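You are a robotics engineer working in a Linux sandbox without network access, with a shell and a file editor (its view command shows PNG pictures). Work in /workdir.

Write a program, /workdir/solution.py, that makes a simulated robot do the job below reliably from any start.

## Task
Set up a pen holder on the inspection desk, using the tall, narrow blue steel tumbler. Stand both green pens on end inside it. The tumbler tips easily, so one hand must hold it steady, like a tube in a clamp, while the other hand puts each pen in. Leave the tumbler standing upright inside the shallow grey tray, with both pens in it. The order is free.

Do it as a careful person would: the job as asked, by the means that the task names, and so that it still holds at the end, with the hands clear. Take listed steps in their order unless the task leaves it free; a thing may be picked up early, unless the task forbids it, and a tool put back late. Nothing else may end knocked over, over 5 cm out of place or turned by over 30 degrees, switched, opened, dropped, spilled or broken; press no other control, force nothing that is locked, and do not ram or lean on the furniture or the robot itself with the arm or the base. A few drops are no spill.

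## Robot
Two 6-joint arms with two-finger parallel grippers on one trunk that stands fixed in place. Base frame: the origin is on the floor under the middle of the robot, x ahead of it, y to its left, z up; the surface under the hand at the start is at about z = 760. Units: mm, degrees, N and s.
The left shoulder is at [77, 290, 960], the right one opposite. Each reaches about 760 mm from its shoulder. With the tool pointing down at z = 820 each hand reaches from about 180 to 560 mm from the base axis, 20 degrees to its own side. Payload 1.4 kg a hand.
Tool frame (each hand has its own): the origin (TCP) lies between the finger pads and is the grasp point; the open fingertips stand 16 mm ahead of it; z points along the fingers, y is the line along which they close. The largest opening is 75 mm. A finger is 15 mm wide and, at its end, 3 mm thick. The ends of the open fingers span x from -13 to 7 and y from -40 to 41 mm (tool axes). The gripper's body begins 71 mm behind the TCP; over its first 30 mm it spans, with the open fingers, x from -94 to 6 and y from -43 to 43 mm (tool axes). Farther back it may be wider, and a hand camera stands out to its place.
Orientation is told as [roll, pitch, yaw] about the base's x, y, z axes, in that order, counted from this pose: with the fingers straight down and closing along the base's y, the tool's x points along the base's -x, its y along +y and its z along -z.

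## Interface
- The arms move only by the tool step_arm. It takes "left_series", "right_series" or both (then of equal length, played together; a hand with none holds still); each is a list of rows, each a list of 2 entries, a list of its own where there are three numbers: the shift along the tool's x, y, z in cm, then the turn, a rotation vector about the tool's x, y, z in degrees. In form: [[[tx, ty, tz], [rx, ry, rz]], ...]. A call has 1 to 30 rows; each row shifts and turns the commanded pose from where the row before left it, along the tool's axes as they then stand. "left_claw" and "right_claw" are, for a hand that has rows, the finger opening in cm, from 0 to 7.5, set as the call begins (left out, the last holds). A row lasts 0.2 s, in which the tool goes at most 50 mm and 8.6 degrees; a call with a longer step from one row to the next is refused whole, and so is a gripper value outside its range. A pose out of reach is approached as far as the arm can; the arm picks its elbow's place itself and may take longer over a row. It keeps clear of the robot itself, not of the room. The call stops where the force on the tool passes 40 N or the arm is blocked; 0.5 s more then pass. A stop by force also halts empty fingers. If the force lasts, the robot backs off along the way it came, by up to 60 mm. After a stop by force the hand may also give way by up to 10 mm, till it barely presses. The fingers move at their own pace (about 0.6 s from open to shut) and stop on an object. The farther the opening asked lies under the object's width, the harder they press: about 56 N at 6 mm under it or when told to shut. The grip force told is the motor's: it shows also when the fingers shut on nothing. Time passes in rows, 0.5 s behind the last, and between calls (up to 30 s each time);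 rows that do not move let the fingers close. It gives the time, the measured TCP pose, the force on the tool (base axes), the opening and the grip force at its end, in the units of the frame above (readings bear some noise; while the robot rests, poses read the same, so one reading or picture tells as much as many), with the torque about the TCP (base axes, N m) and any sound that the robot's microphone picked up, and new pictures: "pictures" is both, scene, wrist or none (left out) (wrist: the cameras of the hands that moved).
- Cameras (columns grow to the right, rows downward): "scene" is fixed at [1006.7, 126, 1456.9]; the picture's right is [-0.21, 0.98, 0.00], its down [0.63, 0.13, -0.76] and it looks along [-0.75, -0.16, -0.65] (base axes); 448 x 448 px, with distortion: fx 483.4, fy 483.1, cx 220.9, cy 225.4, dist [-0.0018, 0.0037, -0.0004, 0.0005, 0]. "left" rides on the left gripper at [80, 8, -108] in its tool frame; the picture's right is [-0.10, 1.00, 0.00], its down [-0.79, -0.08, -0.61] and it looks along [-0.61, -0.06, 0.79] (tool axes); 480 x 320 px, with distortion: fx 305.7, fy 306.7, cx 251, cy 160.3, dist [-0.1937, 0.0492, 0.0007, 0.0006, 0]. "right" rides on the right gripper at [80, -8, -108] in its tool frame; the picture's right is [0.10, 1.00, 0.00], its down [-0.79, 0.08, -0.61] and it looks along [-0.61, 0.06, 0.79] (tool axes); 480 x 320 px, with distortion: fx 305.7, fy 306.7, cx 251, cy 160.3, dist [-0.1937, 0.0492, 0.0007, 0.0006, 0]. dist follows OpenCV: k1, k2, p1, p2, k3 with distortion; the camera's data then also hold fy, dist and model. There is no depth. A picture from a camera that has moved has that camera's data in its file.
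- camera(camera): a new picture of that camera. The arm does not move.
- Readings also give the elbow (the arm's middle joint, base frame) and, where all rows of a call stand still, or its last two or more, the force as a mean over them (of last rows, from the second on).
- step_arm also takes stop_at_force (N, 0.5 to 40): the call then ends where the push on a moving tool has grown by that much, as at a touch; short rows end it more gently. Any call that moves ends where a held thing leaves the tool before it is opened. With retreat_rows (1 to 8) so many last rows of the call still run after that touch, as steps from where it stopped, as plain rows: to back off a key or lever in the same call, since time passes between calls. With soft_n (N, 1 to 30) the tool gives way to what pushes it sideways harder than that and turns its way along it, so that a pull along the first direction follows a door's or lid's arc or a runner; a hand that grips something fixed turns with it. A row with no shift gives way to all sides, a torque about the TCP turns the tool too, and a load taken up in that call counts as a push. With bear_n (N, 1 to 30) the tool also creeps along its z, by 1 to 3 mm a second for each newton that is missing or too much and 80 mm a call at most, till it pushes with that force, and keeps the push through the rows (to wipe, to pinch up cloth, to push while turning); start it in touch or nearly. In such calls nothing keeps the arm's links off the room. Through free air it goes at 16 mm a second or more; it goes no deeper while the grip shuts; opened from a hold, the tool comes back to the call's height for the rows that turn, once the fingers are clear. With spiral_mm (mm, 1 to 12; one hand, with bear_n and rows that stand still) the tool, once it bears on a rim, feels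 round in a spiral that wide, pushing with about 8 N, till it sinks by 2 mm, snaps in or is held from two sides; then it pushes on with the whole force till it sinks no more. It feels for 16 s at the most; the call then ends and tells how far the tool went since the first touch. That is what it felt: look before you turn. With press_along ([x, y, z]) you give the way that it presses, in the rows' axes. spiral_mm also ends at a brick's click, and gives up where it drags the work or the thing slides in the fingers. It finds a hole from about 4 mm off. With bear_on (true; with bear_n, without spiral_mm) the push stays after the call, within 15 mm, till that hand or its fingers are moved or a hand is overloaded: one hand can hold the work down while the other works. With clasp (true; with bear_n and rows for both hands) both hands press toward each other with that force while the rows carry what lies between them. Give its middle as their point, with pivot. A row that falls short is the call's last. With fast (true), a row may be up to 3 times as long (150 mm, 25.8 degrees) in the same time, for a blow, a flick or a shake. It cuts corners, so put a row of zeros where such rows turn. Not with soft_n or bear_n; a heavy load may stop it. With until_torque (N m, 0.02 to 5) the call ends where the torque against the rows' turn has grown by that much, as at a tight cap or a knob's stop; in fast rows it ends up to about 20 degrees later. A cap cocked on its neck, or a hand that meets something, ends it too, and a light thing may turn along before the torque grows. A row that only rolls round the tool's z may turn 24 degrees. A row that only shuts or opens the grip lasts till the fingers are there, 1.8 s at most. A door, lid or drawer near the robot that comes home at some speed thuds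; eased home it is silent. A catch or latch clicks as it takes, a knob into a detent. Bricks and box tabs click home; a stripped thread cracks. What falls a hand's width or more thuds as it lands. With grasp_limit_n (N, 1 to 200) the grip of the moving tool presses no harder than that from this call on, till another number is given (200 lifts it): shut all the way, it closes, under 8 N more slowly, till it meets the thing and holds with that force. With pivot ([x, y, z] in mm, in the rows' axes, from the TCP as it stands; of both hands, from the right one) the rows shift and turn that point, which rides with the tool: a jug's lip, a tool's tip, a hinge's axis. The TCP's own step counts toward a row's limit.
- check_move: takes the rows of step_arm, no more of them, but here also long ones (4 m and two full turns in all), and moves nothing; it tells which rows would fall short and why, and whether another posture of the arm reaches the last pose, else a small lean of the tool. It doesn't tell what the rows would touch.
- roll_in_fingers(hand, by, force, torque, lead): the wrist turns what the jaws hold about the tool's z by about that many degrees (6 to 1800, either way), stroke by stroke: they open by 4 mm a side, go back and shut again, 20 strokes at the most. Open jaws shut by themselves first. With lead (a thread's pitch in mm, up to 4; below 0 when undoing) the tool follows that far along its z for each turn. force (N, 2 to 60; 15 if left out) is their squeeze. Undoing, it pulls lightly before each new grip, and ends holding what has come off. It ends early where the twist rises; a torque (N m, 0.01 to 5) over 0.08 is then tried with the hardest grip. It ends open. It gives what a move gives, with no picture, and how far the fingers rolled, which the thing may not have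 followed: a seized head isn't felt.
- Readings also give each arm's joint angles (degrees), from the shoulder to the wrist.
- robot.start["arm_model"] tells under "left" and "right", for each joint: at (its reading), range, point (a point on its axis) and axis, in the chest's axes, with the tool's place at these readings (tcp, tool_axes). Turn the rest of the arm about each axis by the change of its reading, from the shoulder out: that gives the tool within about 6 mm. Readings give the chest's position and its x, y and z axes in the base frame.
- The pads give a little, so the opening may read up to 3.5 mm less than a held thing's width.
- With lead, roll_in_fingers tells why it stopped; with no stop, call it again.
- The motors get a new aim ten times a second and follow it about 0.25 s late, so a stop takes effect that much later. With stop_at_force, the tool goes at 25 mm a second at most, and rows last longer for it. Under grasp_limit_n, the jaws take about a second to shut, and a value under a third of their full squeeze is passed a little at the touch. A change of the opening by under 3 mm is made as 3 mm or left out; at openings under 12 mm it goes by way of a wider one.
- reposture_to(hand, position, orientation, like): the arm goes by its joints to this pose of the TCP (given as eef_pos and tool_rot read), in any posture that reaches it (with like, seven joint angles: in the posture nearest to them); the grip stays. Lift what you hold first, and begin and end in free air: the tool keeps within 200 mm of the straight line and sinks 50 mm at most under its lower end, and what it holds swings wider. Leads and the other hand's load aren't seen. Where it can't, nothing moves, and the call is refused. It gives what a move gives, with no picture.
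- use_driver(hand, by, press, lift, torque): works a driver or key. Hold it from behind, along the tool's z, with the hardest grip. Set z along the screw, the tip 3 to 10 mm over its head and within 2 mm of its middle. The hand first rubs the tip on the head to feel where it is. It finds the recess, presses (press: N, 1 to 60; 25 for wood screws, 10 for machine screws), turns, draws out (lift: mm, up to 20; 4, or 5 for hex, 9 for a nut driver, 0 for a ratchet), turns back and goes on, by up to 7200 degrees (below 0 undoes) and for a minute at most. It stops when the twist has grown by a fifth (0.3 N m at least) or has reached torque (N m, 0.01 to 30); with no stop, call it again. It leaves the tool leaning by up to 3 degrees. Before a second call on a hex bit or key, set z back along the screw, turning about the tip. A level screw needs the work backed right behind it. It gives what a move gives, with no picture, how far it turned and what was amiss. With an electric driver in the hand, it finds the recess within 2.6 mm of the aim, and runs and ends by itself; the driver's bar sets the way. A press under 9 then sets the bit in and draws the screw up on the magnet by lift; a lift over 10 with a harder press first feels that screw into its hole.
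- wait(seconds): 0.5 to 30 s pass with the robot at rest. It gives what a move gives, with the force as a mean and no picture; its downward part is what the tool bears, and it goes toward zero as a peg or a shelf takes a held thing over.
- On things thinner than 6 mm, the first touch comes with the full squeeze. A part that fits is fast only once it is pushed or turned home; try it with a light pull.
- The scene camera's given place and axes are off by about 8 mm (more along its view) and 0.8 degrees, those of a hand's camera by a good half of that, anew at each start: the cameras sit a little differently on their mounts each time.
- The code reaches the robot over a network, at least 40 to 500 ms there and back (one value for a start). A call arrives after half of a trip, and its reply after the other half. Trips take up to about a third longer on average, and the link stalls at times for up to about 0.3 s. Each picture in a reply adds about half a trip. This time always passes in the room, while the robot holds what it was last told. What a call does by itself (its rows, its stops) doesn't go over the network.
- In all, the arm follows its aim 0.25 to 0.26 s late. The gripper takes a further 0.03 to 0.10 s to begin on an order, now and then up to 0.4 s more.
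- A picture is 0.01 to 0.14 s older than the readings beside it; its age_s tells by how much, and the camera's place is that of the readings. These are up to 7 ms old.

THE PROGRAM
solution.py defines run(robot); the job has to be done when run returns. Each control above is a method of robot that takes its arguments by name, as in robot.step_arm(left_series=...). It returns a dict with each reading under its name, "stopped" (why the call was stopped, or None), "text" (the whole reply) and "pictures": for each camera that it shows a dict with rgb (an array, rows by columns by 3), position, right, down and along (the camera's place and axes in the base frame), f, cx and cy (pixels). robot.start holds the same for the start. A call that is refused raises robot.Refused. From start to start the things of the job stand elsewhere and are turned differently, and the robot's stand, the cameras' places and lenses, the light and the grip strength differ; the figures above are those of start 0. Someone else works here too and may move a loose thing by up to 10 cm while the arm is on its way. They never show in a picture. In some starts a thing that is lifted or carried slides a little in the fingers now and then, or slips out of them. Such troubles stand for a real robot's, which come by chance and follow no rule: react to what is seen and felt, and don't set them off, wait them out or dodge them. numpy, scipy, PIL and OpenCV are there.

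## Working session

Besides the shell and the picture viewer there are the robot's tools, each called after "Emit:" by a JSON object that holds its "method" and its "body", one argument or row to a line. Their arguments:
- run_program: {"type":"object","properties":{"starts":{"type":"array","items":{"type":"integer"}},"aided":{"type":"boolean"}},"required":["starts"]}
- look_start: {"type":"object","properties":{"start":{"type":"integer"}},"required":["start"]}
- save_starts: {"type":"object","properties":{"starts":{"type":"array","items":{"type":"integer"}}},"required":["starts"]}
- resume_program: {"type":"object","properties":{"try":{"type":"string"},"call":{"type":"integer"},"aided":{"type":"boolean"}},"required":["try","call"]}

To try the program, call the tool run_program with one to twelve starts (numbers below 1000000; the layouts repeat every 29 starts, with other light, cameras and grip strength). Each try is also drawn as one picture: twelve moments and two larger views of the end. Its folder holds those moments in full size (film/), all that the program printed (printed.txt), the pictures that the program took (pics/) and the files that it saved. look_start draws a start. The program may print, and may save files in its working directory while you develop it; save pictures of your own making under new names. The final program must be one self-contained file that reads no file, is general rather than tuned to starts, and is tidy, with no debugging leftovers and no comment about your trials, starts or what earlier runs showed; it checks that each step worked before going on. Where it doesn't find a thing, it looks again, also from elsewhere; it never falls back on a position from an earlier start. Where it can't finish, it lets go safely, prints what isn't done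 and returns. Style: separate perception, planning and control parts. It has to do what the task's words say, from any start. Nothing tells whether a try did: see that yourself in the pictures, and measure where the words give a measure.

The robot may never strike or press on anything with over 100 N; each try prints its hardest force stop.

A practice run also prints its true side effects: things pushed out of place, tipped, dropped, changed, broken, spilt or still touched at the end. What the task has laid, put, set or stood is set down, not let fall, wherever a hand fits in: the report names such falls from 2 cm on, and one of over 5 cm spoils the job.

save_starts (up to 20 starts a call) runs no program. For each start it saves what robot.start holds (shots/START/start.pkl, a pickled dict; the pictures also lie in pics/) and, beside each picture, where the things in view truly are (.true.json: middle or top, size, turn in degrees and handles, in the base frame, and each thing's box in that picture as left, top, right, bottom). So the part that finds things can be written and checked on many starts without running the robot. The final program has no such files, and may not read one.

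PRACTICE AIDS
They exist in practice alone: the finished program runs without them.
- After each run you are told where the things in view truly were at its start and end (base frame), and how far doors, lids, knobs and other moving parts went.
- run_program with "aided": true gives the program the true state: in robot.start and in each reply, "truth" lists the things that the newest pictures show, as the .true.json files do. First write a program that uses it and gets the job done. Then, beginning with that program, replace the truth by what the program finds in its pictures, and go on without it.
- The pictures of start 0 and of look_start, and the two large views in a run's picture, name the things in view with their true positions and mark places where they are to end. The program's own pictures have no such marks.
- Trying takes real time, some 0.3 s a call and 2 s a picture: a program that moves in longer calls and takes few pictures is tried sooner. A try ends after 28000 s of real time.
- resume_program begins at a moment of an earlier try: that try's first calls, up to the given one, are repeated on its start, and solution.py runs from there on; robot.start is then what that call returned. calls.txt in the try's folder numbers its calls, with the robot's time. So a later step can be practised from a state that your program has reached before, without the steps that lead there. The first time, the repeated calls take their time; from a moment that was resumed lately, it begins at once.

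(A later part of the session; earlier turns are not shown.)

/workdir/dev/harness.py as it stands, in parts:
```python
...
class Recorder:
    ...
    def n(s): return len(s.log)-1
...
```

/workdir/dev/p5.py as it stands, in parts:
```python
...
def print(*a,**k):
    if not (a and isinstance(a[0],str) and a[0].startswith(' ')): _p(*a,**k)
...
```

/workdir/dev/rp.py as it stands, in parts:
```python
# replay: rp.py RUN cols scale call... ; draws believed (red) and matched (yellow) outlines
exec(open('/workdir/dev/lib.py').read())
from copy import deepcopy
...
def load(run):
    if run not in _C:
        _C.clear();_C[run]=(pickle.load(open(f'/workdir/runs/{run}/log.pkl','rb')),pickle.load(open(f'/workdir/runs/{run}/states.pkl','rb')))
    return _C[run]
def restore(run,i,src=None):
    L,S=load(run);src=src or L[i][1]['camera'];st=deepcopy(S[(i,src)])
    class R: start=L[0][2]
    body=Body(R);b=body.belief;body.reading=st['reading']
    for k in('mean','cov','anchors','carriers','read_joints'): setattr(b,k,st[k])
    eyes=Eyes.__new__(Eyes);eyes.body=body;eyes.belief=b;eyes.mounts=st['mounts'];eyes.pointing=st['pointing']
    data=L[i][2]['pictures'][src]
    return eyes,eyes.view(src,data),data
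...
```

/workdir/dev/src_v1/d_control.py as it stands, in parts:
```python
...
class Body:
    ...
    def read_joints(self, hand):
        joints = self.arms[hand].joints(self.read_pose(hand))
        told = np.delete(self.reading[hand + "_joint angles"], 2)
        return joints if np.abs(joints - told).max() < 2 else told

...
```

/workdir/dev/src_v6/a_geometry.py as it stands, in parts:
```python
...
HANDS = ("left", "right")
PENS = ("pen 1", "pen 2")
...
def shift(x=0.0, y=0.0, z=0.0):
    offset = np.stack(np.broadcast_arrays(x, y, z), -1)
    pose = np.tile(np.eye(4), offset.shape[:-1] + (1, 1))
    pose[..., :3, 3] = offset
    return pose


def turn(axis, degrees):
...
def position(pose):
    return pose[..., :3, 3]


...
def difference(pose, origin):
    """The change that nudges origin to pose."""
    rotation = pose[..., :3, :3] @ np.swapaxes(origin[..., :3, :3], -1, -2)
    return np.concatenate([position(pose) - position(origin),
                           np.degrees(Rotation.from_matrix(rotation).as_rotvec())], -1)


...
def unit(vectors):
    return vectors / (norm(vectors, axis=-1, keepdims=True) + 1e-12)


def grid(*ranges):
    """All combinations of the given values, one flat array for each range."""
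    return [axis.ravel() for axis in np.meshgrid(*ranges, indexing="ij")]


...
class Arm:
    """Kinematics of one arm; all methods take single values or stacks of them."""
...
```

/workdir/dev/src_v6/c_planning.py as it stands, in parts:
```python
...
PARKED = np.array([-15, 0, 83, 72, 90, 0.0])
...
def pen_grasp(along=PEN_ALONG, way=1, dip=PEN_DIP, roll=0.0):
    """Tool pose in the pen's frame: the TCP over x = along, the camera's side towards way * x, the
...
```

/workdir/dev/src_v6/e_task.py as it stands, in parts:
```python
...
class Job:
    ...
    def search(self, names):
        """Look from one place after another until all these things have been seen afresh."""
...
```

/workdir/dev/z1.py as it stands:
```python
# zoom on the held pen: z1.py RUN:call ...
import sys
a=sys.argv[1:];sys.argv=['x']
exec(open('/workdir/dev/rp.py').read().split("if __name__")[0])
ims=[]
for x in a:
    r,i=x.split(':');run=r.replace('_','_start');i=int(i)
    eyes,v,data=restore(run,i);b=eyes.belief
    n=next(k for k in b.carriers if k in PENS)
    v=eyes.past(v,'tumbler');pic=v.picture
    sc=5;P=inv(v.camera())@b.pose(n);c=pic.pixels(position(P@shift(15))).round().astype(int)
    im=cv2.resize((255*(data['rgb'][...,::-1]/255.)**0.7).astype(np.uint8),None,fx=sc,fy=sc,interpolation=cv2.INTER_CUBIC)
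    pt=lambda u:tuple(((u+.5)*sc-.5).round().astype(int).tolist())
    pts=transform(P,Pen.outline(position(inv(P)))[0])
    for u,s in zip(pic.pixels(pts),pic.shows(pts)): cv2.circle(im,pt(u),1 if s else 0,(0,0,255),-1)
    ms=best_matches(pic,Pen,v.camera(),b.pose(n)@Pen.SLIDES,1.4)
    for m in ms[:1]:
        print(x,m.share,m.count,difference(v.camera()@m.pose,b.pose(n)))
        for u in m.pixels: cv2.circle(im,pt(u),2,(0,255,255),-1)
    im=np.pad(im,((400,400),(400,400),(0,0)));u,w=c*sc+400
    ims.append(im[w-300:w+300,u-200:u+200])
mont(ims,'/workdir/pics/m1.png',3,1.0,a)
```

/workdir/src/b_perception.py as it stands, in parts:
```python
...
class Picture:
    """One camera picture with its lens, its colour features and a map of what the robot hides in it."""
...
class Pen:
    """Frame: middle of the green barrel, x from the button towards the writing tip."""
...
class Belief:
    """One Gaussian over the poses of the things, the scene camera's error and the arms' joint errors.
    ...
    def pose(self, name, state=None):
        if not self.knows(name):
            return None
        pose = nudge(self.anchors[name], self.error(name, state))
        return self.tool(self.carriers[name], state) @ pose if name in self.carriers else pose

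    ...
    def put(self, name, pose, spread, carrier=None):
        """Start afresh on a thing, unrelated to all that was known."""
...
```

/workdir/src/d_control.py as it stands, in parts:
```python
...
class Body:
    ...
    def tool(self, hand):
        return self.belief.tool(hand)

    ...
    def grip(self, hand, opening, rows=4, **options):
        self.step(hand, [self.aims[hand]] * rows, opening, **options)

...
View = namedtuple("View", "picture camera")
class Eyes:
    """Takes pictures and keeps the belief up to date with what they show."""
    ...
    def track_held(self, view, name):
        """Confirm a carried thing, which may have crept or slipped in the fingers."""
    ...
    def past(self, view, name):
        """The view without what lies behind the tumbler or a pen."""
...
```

View /workdir/pics/m1.png

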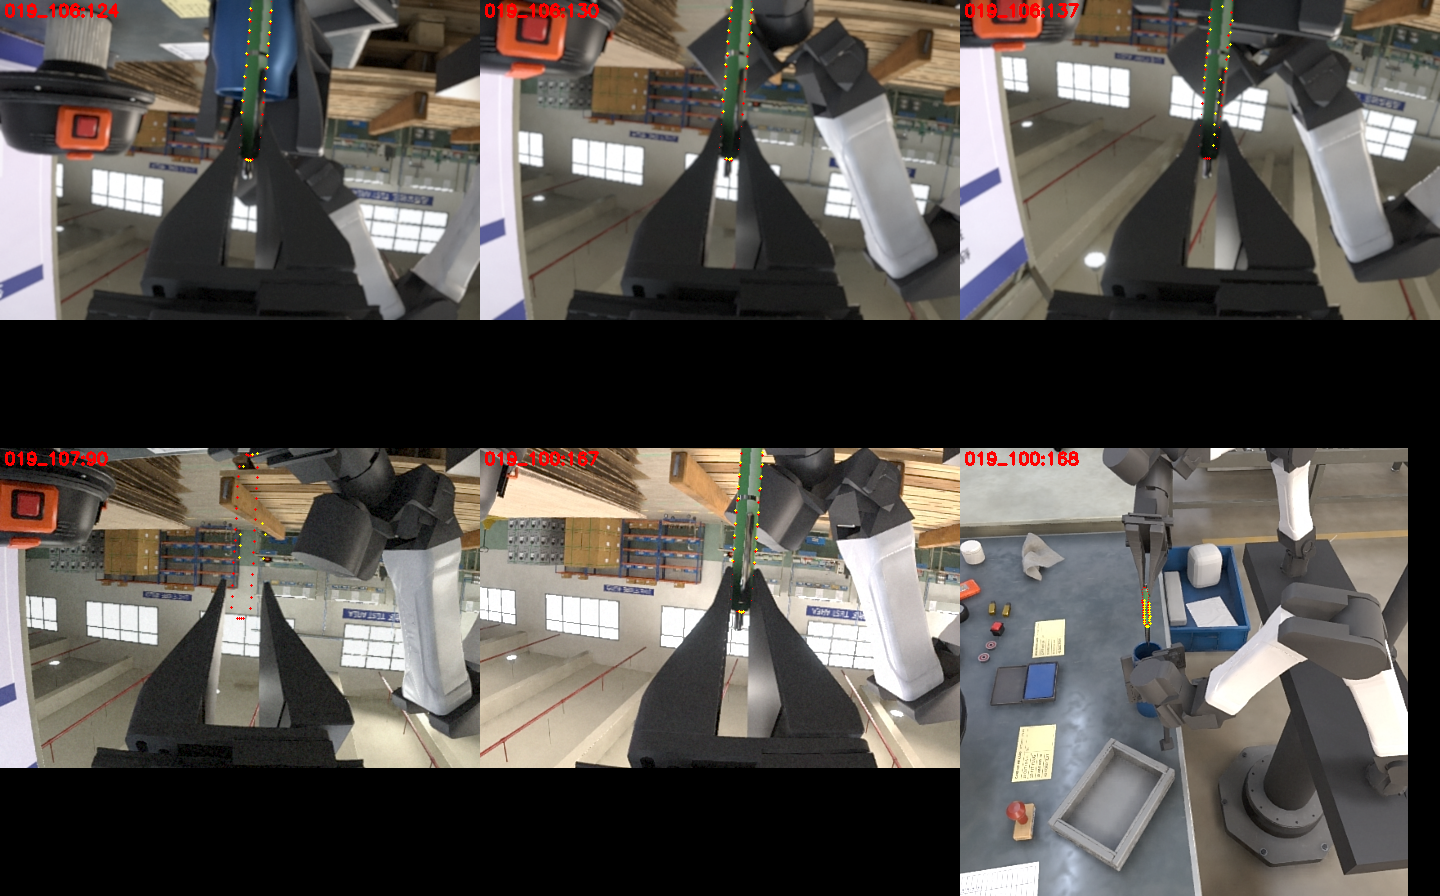

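```bash
cd /workdir; export OMP_NUM_THREADS=1 OPENBLAS_NUM_THREADS=1; sed -e 's/c=pic.pixels(position(P@shift(15)))/c=pic.pixels(position(P@shift(15 if len(data["rgb"])>400 else -12)))/; s/sc=5;/sc=5 if len(data["rgb"])>400 else 3;/; s/u-200:u+200/u-110:u+110/; s/m1.png.,3/m1.png'"'"',6/' dev/z1.py > dev/z2.py; python3 dev/z2.py 019_106:124 019_106:130 019_106:134 019_106:137 019_100:167 019_106:131
```

```text
019_106:124 0.9130434782608695 21 [-0.2 -2.   0.1 -0.5  0.8  0. ]
019_106:130 1.0 21 [ -1.3  -8.    3.1 -27.1   7.    0.3]
019_106:134 1.0 22 [ -2.3  -8.9   1.8 -19.    3.3  -0.2]
019_106:137 1.0 22 [ -1.9 -10.4   2.3 -19.9   5.5  -0.2]
019_100:167 0.9545454545454546 21 [-0.2 -2.  -0.5  0.1 -0.1 -0. ]
019_106:131 1.0 12 [-1.2  4.5 -5.9  8.6 -2.4  0. ]
```

View /workdir/pics/m1.png

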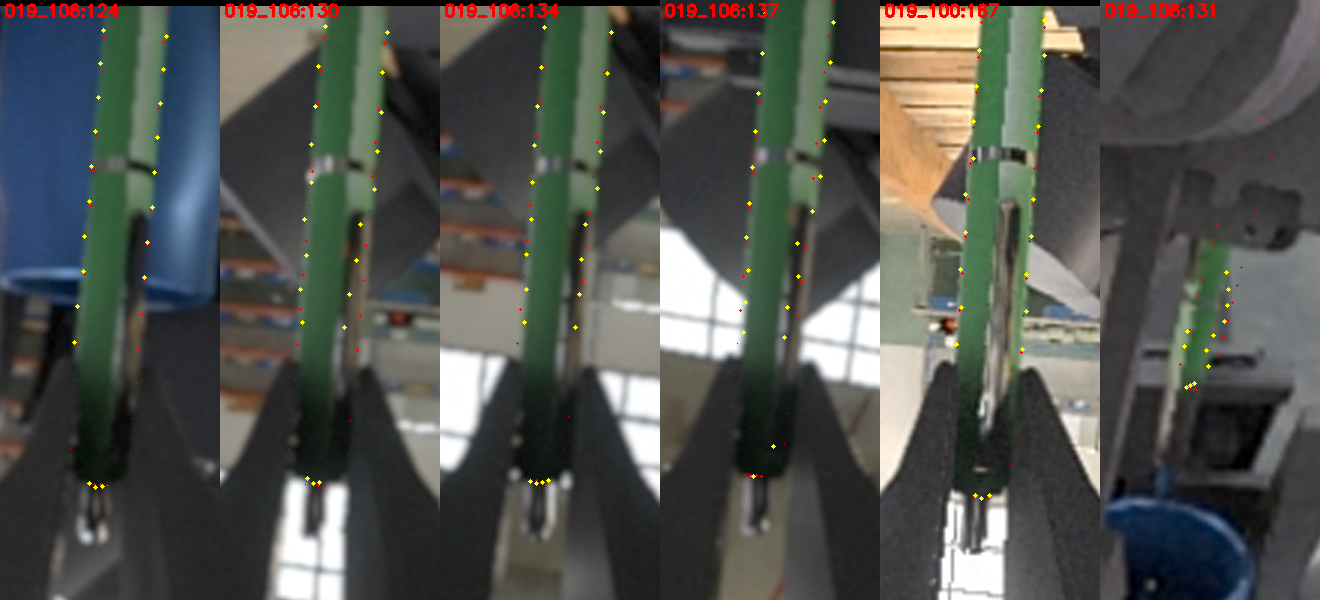

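```bash
cd /workdir; export OMP_NUM_THREADS=1 OPENBLAS_NUM_THREADS=1; cat > dev/h2.py <<'E'
# per held-pen episode: true pivot / estimated pivot at each view
import sys,glob,os
a=sys.argv[1:];sys.argv=['x']
exec(open('/workdir/dev/rp.py').read().split("if __name__")[0])
def true_pen(L,i,P):
    tr=[t for t in L[i][2].get('truth',[]) if t['name']=='pen' and t['centre'][2]>800]
    if not tr: return None
    t=min(tr,key=lambda t:norm(np.array(t['centre'])-position(P@shift(20.5))))
    if norm(np.array(t['centre'])-position(P@shift(20.5)))>45: return None
    y,k=np.radians([t['yaw'],t['tilt']])
    return np.array(t['centre']),np.array([np.cos(y)*np.cos(k),np.sin(y)*np.cos(k),-np.sin(k)])
if __name__=='__main__':
  for run in sorted(os.path.basename(p) for g in a for p in glob.glob('/workdir/runs/'+g)):
    try: L,S=load(run)
    except Exception as e: continue
    txt=open(f'/workdir/runs/{run}/trace.txt').read();out=[];last=-9
    cam=np.round(L[0][2]['pictures']['scene']['position'],-1).astype(int).tolist()
    for m in re.finditer(r'#(\d+) camera (\w+).*\n((?:      .*\n)*)',txt) if (re:=__import__('re')) else []:
        g=re.search(r'in hand \w+ \[(.*?)\]',m[3])
        if not g: continue
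        i=int(m[1]);st=S[(i,m[2])];n=next(k for k in st['carriers'] if k in PENS)
        b=Belief({h:Arm(h,L[0][2]['chest position']) for h in HANDS})
        for k in('mean','cov','anchors','carriers','read_joints'): setattr(b,k,st[k])
        t=true_pen(L,i,b.pose(n));d=None if t is None else b.tool('right')[:3,:3].T@t[1]
        seen=any('REFUSED' not in l for l in re.findall('fuse pen.*',m[3]))
        if i-last>14: out.append('\n     @%d'%i)
        last=i
        out.append(f"{m[2][0] if seen else '-'}{float(g[1].split()[4]):.0f}/"+('?' if d is None else f"{np.degrees(np.arctan2(d[0],d[2]))-57:.0f}"))
    print(run,cam,*out)
E
python3 dev/h2.py '015_*' '018_*' '019_*' | cut -c1-200
```

```text
015_start0 [1010, 130, 1460] 
     @101 r-0/-3 s1/-4 r1/1 s1/1 r0/1 s-0/1 r-0/0 s1/0 
     @167 r0/2 s-3/2 r6/-2 s-3/-2 r-9/-3 s-7/-3 r-8/-5 s-7/-5
015_start11 [980, -350, 1380] 
     @56 r-0/-2 s-1/-2 r-1/-1 s-0/-1 r0/-1 -0/-1 
     @136 r0/-1 -0/-1 r3/-1 s1/-1 r1/-1 -1/-1
015_start12 [800, -320, 1460] 
     @57 r-0/1 --0/1 r-7/1 s-5/1 r-6/-1 s-2/-1 r-3/-1 s-2/-1 
     @140 r-0/-0 s-1/0 r-2/-1 s-2/-2 r-2/-3 s-2/-3
015_start14 [940, -320, 1370] 
     @34 r6/6 s5/6 r4/7 s5/6 r5/6 s4/6 
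     @96 r0/1 s-2/1 r14/-2 s-2/-2 r-1/-2 s-3/-2
015_start2 [890, 80, 1540] 
     @86 r-2/-0 s-2/-1 r-3/-1 s-3/-1 r-2/-3 s-3/-3 
     @151 r-0/1 s-3/0 r-3/-3 s-2/-3 
     @172 r-2/-3 s-3/-4 r-2/-3 s-1/-3 r-1/-2 s-2/-2 
     @197 r-1/-3 s-1/-3 r-1/-2 s-1/-1 r-1/-4 s-2/-4
015_start7 [890, -40, 1490] 
     @65 r-0/-1 s-4/-1 r-5/-3 s-3/-3 r-4/-2 s-2/-3 
     @151 r0/-2 s-1/-2 r-1/-1 s-2/-1 r-2/-3 s-0/-3
015_start8 [730, 400, 1600] 
     @53 r0/1 s-1/0 r-3/0 s-4/0 r-5/-2 s-5/-2 
     @124 r-0/-2 s0/-2 r0/0 s-0/0 r0/-0 s-1/-0
015_start9 [840, -80, 1600] 
     @62 r-0/0 s-0/-1 r-0/1 s1/1 r1/1 s3/1 
     @125 r-0/-1 s1/-2 r2/3 s-1/3 r-1/0 s2/0
018_start11 [980, -350, 1380] 
     @63 r-1/-2 s-2/-2 r-3/12 s-0/12 r-2/10 s-2/10 
     @126 r0/-1 s-2/-1 r-3/13 s-2/13 r-2/12 s-4/12
018_start2 [890, 80, 1540] 
     @80 r-1/-1 s-3/-1 r-3/12 s-3/12 r-3/10 s-3/10 
     @146 r-0/3 s1/0 r-1/14 s-1/14 r-2/12 s-1/12
018_start20 [560, -430, 1560] 
     @56 r-0/2 --0/1 r-2/9 --2/9 r-2/6 --2/6 
     @156 r-1/-1 --1/-1 r-2/5 --2/5 r1/3 -1/3
018_start27 [820, -540, 1520] 
     @77 r-0/0 s-1/0 r-0/0 s0/0 r1/1 s1/1 
     @139 r0/2 s-3/2 r10/10 s-2/10 r-0/10 s-3/10
018_start28 [920, 160, 1520] 
     @56 r1/-1 s-2/-3 r-1/3 s-2/3 r-1/3 s-0/3 
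     @123 r-2/11 s-13/11 r-15/16 s-17/16 
     @161 r-0/-0 s-2/-1 r-2/11 s-3/11 r-3/9 s-4/9
019_start100 [460, 580, 1550] 
     @60 r-1/2 s-1/1 r-2/9 s-2/9 r-2/8 s1/8 
     @161 r-0/2 s-0/2 r-0/9 s-2/9 
     @183 r-2/0 s-1/-0 r-2/9 s-4/9 r-4/9 s-4/9
019_start101 [680, 340, 1680] 
     @36 r6/6 s8/6 r10/14 s10/14 r11/17 s8/17 
     @100 r-0/1 s-1/1 r0/10 s0/10 r0/9 s0/9 r1/11 s-1/11
019_start102 [980, 250, 1500] 
     @54 r0/-1 s-1/-1 r7/10 s1/10 r2/11 s0/11 r1/9 s-0/9 
     @121 r0/3 s-4/3 r-3/12 s-3/12 r12/12 s-2/12
019_start103 [660, -970, 1530] 
     @64 r-0/1 s-4/1 r-3/8 s-3/8 r-2/8 s1/8 
     @125 r0/-1 s-1/-1 r-2/11 s-1/11 r-2/11 s-1/11
019_start104 [990, -450, 1330] 
     @54 r1/1 s-2/1 r-1/11 s-4/11 r-3/11 s-2/11 
     @141 r-0/3 s-7/3 r-8/13 s-10/13 r-10/12 s-8/12
019_start105 [1030, 150, 1430] 
     @67 r-0/-0 s-0/-0 r-1/11 s-0/11 r0/11 s-0/11 
     @126 r1/0 s2/0 r-0/15 s1/15 r0/13 s0/13
019_start106 [350, -580, 1470] 
     @55 r-0/2 --0/1 r-0/11 s-4/11 r-4/10 --3/10 r-2/12 s6/12 
     @124 r0/2 -0/2 r10/12 s8/12 r14/25 -15/25 r32/34 -32/35 
     @179 r0/2 -0/1 r0/13 s-2/13 r-1/13 s-1/13
019_start107 [420, -480, 1560] 
     @68 r-0/2 --0/1 r-1/12 --1/12 r-2/11 --2/11 
     @134 r-0/-1 --0/-1 r-1/8 --1/8 r-1/6 --1/6
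```

```bash
cd /workdir; export OMP_NUM_THREADS=1 OPENBLAS_NUM_THREADS=1; sed -i 's/np.array(\[np.cos(y)\*np.cos(k),np.sin(y)\*np.cos(k),-np.sin(k)\])/np.array([np.cos(y)*abs(np.cos(k)),np.sin(y)*abs(np.cos(k)),-np.sin(k)])/' dev/h2.py; python3 dev/h2.py '01[2-9]_*' > /tmp/h2.txt; python3 - <<'E'
import re,numpy as np
t=open('/tmp/h2.txt').read();run=None;eps=[]
for l in t.splitlines():
    if l[0]!=' ': run=l.strip();continue
    v=[(m[0],int(m[1]),int(m[2])) for m in re.findall(r'([rs-])(-?\d+)/(-?\d+)',l)]
    if v: eps.append((run,l.strip(),v))
print(len(eps),'episodes; scene never saw',sum(not any(s=='s' for s,_,_ in v) for *_,v in eps))
for r,l,v in eps:
    if max(abs(x[2]) for x in v)>6 or max(abs(x[1]-x[2]) for x in v)>8: print(r,l)
E
```

```text
106 episodes; scene never saw 6
013_start26 [950, 840, 1500] @85 r0/-1 s24/-2 r27/4 s24/4 r24/5 s17/5 r17/5 s15/5 r15/5 s35/5 r39/6 s60/7
013_start26 [950, 840, 1500] @175 r-0/-2 s32/-2 r33/5 s32/5 r32/7 s28/7 r27/5 s42/5 r41/11 s39/11 r36/10 s34/10 r33/10 s44/10
013_start26 [950, 840, 1500] @261 r0/-1 s24/-1 r30/23 s25/23 r26/22 s20/22 r21/18 s59/18
013_start26 [950, 840, 1500] @334 r8/5 s6/3 r5/6 s7/6 r8/7 s37/7 r42/21 s40/21 r41/24 s38/24 r43/24 s39/24 r42/27 s49/27
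013_start26 [950, 840, 1500] @390 r7/3 s12/2 r23/11 s21/11 r20/18 s18/18 r20/16 s35/16
013_start4 [610, 430, 1640] @101 r7/6 s6/6 r4/6 s7/6 r7/7 s7/7
014_start6 [960, 130, 1600] @66 r-21/-13 s-22/-14
015_start0 [1010, 130, 1460] @167 r0/-4 s-3/-4 r6/-4 s-3/-4 r-9/-3 s-7/-3 r-8/-5 s-7/-5
015_start14 [940, -320, 1370] @34 r6/6 s5/6 r4/7 s5/6 r5/6 s4/6
015_start14 [940, -320, 1370] @96 r0/-3 s-2/-3 r14/-2 s-2/-2 r-1/-2 s-3/-2
016_start17 [440, -760, 1440] @164 r-0/-2 s-4/-3 r-5/-3 s-13/-3
016_start18 [990, 200, 1460] @153 r-0/-0 s-0/0 r9/-0 s0/-0 r2/-0 s1/-0
016_start27 [820, -540, 1520] @55 r-0/-1 s-6/-2 r11/-2 s-2/-2 r-0/-2 s-6/-2 r-4/-2 s-6/-2
016_start27 [820, -540, 1520] @153 r-0/-5 s-5/-5 r14/-6 s-5/-6 r7/-6 s-8/-6
017_start17 [440, -760, 1440] @42 r0/-1 -0/-2 r1/8 s-4/8 r-3/5 s-5/5
017_start2 [890, 80, 1540] @111 r-27/-2 s-40/-3
017_start27 [820, -540, 1520] @164 r11/-9 s-11/-9 r-24/-10 s-18/-10 r-19/-12 s-17/-12
017_start27 [820, -540, 1520] @260 --1/-24 s-47/-24
018_start27 [820, -540, 1520] @139 r0/-2 s-3/-2 r10/-0 s-2/-0 r-0/0 s-3/0
018_start28 [920, 160, 1520] @123 r-2/-11 s-13/-13 r-15/-8 s-17/-8
019_start101 [680, 340, 1680] @36 r6/6 s8/6 r10/12 s10/12 r11/15 s8/15
019_start102 [980, 250, 1500] @121 r0/-3 s-4/-3 r-3/-2 s-3/-2 r12/-2 s-2/-2
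019_start106 [350, -580, 1470] @124 r0/-2 -0/-2 r10/-0 s8/-0 r14/1 -15/1 r32/6 -32/7
```

```bash
cd /workdir; export OMP_NUM_THREADS=1 OPENBLAS_NUM_THREADS=1; cat > dev/h3.py <<'E'
# collect right-camera views of a held pen into one pickle
import sys,glob,os,re
exec(open('/workdir/dev/h2.py').read().split("if __name__=='__main__':\n  for")[0])
out=[]
for run in sorted(os.path.basename(p) for p in glob.glob('/workdir/runs/01[3-9]_*')):
    if run in('013_start26','017_start27'): continue
    try: L,S=load(run)
    except Exception: continue
    txt=open(f'/workdir/runs/{run}/trace.txt').read()
    for m in re.finditer(r'#(\d+) camera right.*\n((?:      .*\n)*)',txt):
        if 'in hand' not in m[2]: continue
        i=int(m[1]);eyes,v,data=restore(run,i);b=eyes.belief;n=next(k for k in b.carriers if k in PENS)
        t=true_pen(L,i,b.pose(n))
        if t is None: continue
        d=b.tool('right')[:3,:3].T@t[1]
        pic=eyes.past(v,'tumbler').picture
        out.append(dict(run=run,i=i,data=data,free=pic.free_depth.astype(np.float16),mount=eyes.mounts['right'],anchor=b.anchors[n],true=np.degrees(np.arctan2(d[0],d[2]))-57,q=b.read_joints['right']))
pickle.dump(out,open('/tmp/held.pkl','wb'));print(len(out))
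E
time python3 dev/h3.py
cat > dev/h4.py <<'E'
exec(open('/workdir/dev/lib.py').read())
import builtins;pr=builtins.print;builtins.print=lambda *a,**k:None
D=pickle.load(open('/tmp/held.pkl','rb'))
arms={h:Arm(h,[0,0,960]) for h in HANDS}
def one(d):
    b=Belief(arms);b.read_joints={'right':d['q'],'left':PARKED}
    b.put('pen 1',b.tool('right')@d['anchor'],(3,1,3,1,2,1),'right')
    e=Eyes.__new__(Eyes);e.belief=b
    pic=Picture(d['data']);pic.free_depth=d['free'].astype(np.float32)
    ok=e.track_held(View(pic,lambda s=None:b.tool('right',s)@d['mount']),'pen 1')
    return ok,difference(b.grip('pen 1'),inv(pen_grasp()))[4],position(inv(b.grip('pen 1')))[X]-position(inv(d['anchor']))[X]
def report(tag):
    R=np.array([one(d) for d in D],float);T=np.array([d['true'] for d in D]);e=R[:,1]-T
    calm=np.array([abs(d['true'])<7.5 and not(d['run']=='017_start2' and d['i']==111) and not(d['run']=='018_start28' and 120<d['i']<132) for d in D])
    pr(tag,'seen %.2f'%R[:,0].mean(),'err mean %.1f sd %.1f'%(e[calm].mean(),e[calm].std()),'>6:',(abs(e[calm])>6).sum(),'of',calm.sum(),'along %.1f %.1f'%(R[calm,2].mean(),R[calm,2].std()),'| others',[(d['run'][:3]+'_'+d['run'][9:],d['i'],round(t),round(r[1])) for d,t,r,c in zip(D,T,R,calm) if not c])
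if __name__=='__main__':
    report('A')
    Pen.SLIDES=np.array([shift(along - 35) @ turn(Y, pivot) @ shift(35) for along, pivot in zip(*grid([0, -10, 10], [0, 9, 18, 27]))])
    report('D')
    def outline(cls,eye):
        across = unit(np.cross([1, 0, 0], eye))
        along, side = grid(np.linspace(6, cls.BARREL - 3, 12), [-1, 1])
        flanks = np.outer(along, [1, 0, 0]) + np.outer(side * 4.7, across)
        end, offset = grid([-1, 1], [-1.5, -0.5, 0.5, 1.5])
        ends = np.outer(end * cls.BARREL, [1, 0, 0]) + np.outer(offset, across) + 3 * unit(eye * [0, 1, 1])
        return np.r_[flanks, ends], np.r_[np.outer(side, across), np.outer(end, [1, 0, 0])]
    old=Pen.outline;Pen.outline=classmethod(outline);report('B')
    Pen.PLAY=(1,.25,.25);report('C')
    Pen.PLAY=(1,.12,.12);report('C2')
    Pen.outline=old;report('E')
E
time python3 dev/h4.py
```

```text
288
A seen 1.00 err mean 1.2 sd 3.5 >6: 13 of 281 along -0.3 1.9 | others [('014_6', 66, -13, -21), ('017_17', 48, 8, 5), ('017_2', 111, -2, -27), ('018_28', 123, -11, -2), ('018_28', 129, -8, -4), ('019_101', 41, 12, 7), ('019_101', 44, 15, 7)]
D seen 1.00 err mean 0.7 sd 2.9 >6: 6 of 281 along -0.4 1.6 | others [('014_6', 66, -13, -21), ('017_17', 48, 8, -30), ('017_2', 111, -2, -27), ('018_28', 123, -11, -2), ('018_28', 129, -8, -4), ('019_101', 41, 12, 7), ('019_101', 44, 15, 7)]
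B seen 1.00 err mean 0.9 sd 2.0 >6: 2 of 281 along -0.4 1.2 | others [('014_6', 66, -13, -20), ('017_17', 48, 8, 0), ('017_2', 111, -2, -28), ('018_28', 123, -11, -1), ('018_28', 129, -8, -3), ('019_101', 41, 12, 6), ('019_101', 44, 15, 7)]
C seen 1.00 err mean 0.6 sd 3.2 >6: 5 of 281 along -0.8 2.7 | others [('014_6', 66, -13, -14), ('017_17', 48, 8, 1), ('017_2', 111, -2, -28), ('018_28', 123, -11, -20), ('018_28', 129, -8, -6), ('019_101', 41, 12, 7), ('019_101', 44, 15, 7)]
C2 seen 1.00 err mean 0.8 sd 2.7 >6: 5 of 281 along -0.8 2.6 | others [('014_6', 66, -13, -14), ('017_17', 48, 8, 1), ('017_2', 111, -2, -27), ('018_28', 123, -11, -22), ('018_28', 129, -8, -6), ('019_101', 41, 12, 7), ('019_101', 44, 15, 7)]
E seen 0.99 err mean 0.6 sd 2.1 >6: 3 of 281 along -0.7 2.5 | others [('014_6', 66, -13, -22), ('017_17', 48, 8, 0), ('017_2', 111, -2, -29), ('018_28', 123, -11, -23), ('018_28', 129, -8, -20), ('019_101', 41, 12, 7), ('019_101', 44, 15, 7)]
real	0m6.368s
user	0m5.340s
sys	0m0.948s

real	6m15.173s
user	6m12.163s
sys	0m2.435s
```

```bash
cd /workdir; ls; wc -l src/*.py; cat build.py; cat dev/sub.py
```

```text
build.py
dev
mont.py
pics
runs
shots
solution.py
src
start0
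summ.py
summ2.py
  172 src/a_geometry.py
  611 src/b_perception.py
  429 src/c_planning.py
  273 src/d_control.py
  484 src/e_task.py
 1969 total
import sys,glob
mode=sys.argv[1]
parts=sorted(glob.glob('/workdir/src/[a-e]_*.py'))
s=''.join(open(f).read() for f in parts)
if mode=='final':
    s=''.join(l for l in s.splitlines(True) if not l.rstrip().endswith('#dbg')).rstrip()+'\n'
else:
    for f in sys.argv[2:]: s+=open('/workdir/dev/'+f).read()
    s+=open('/workdir/dev/harness.py').read()
compile(s,'solution.py','exec');open('/workdir/solution.py','w').write(s);print(len(s.splitlines()),'lines')
def sub(p,pairs):
    p='/workdir/src/'+p;s=open(p).read()
    for a,b in pairs:
        assert s.count(a)==1,(p,a,s.count(a))
        s=s.replace(a,b)
    open(p,'w').write(s)
```

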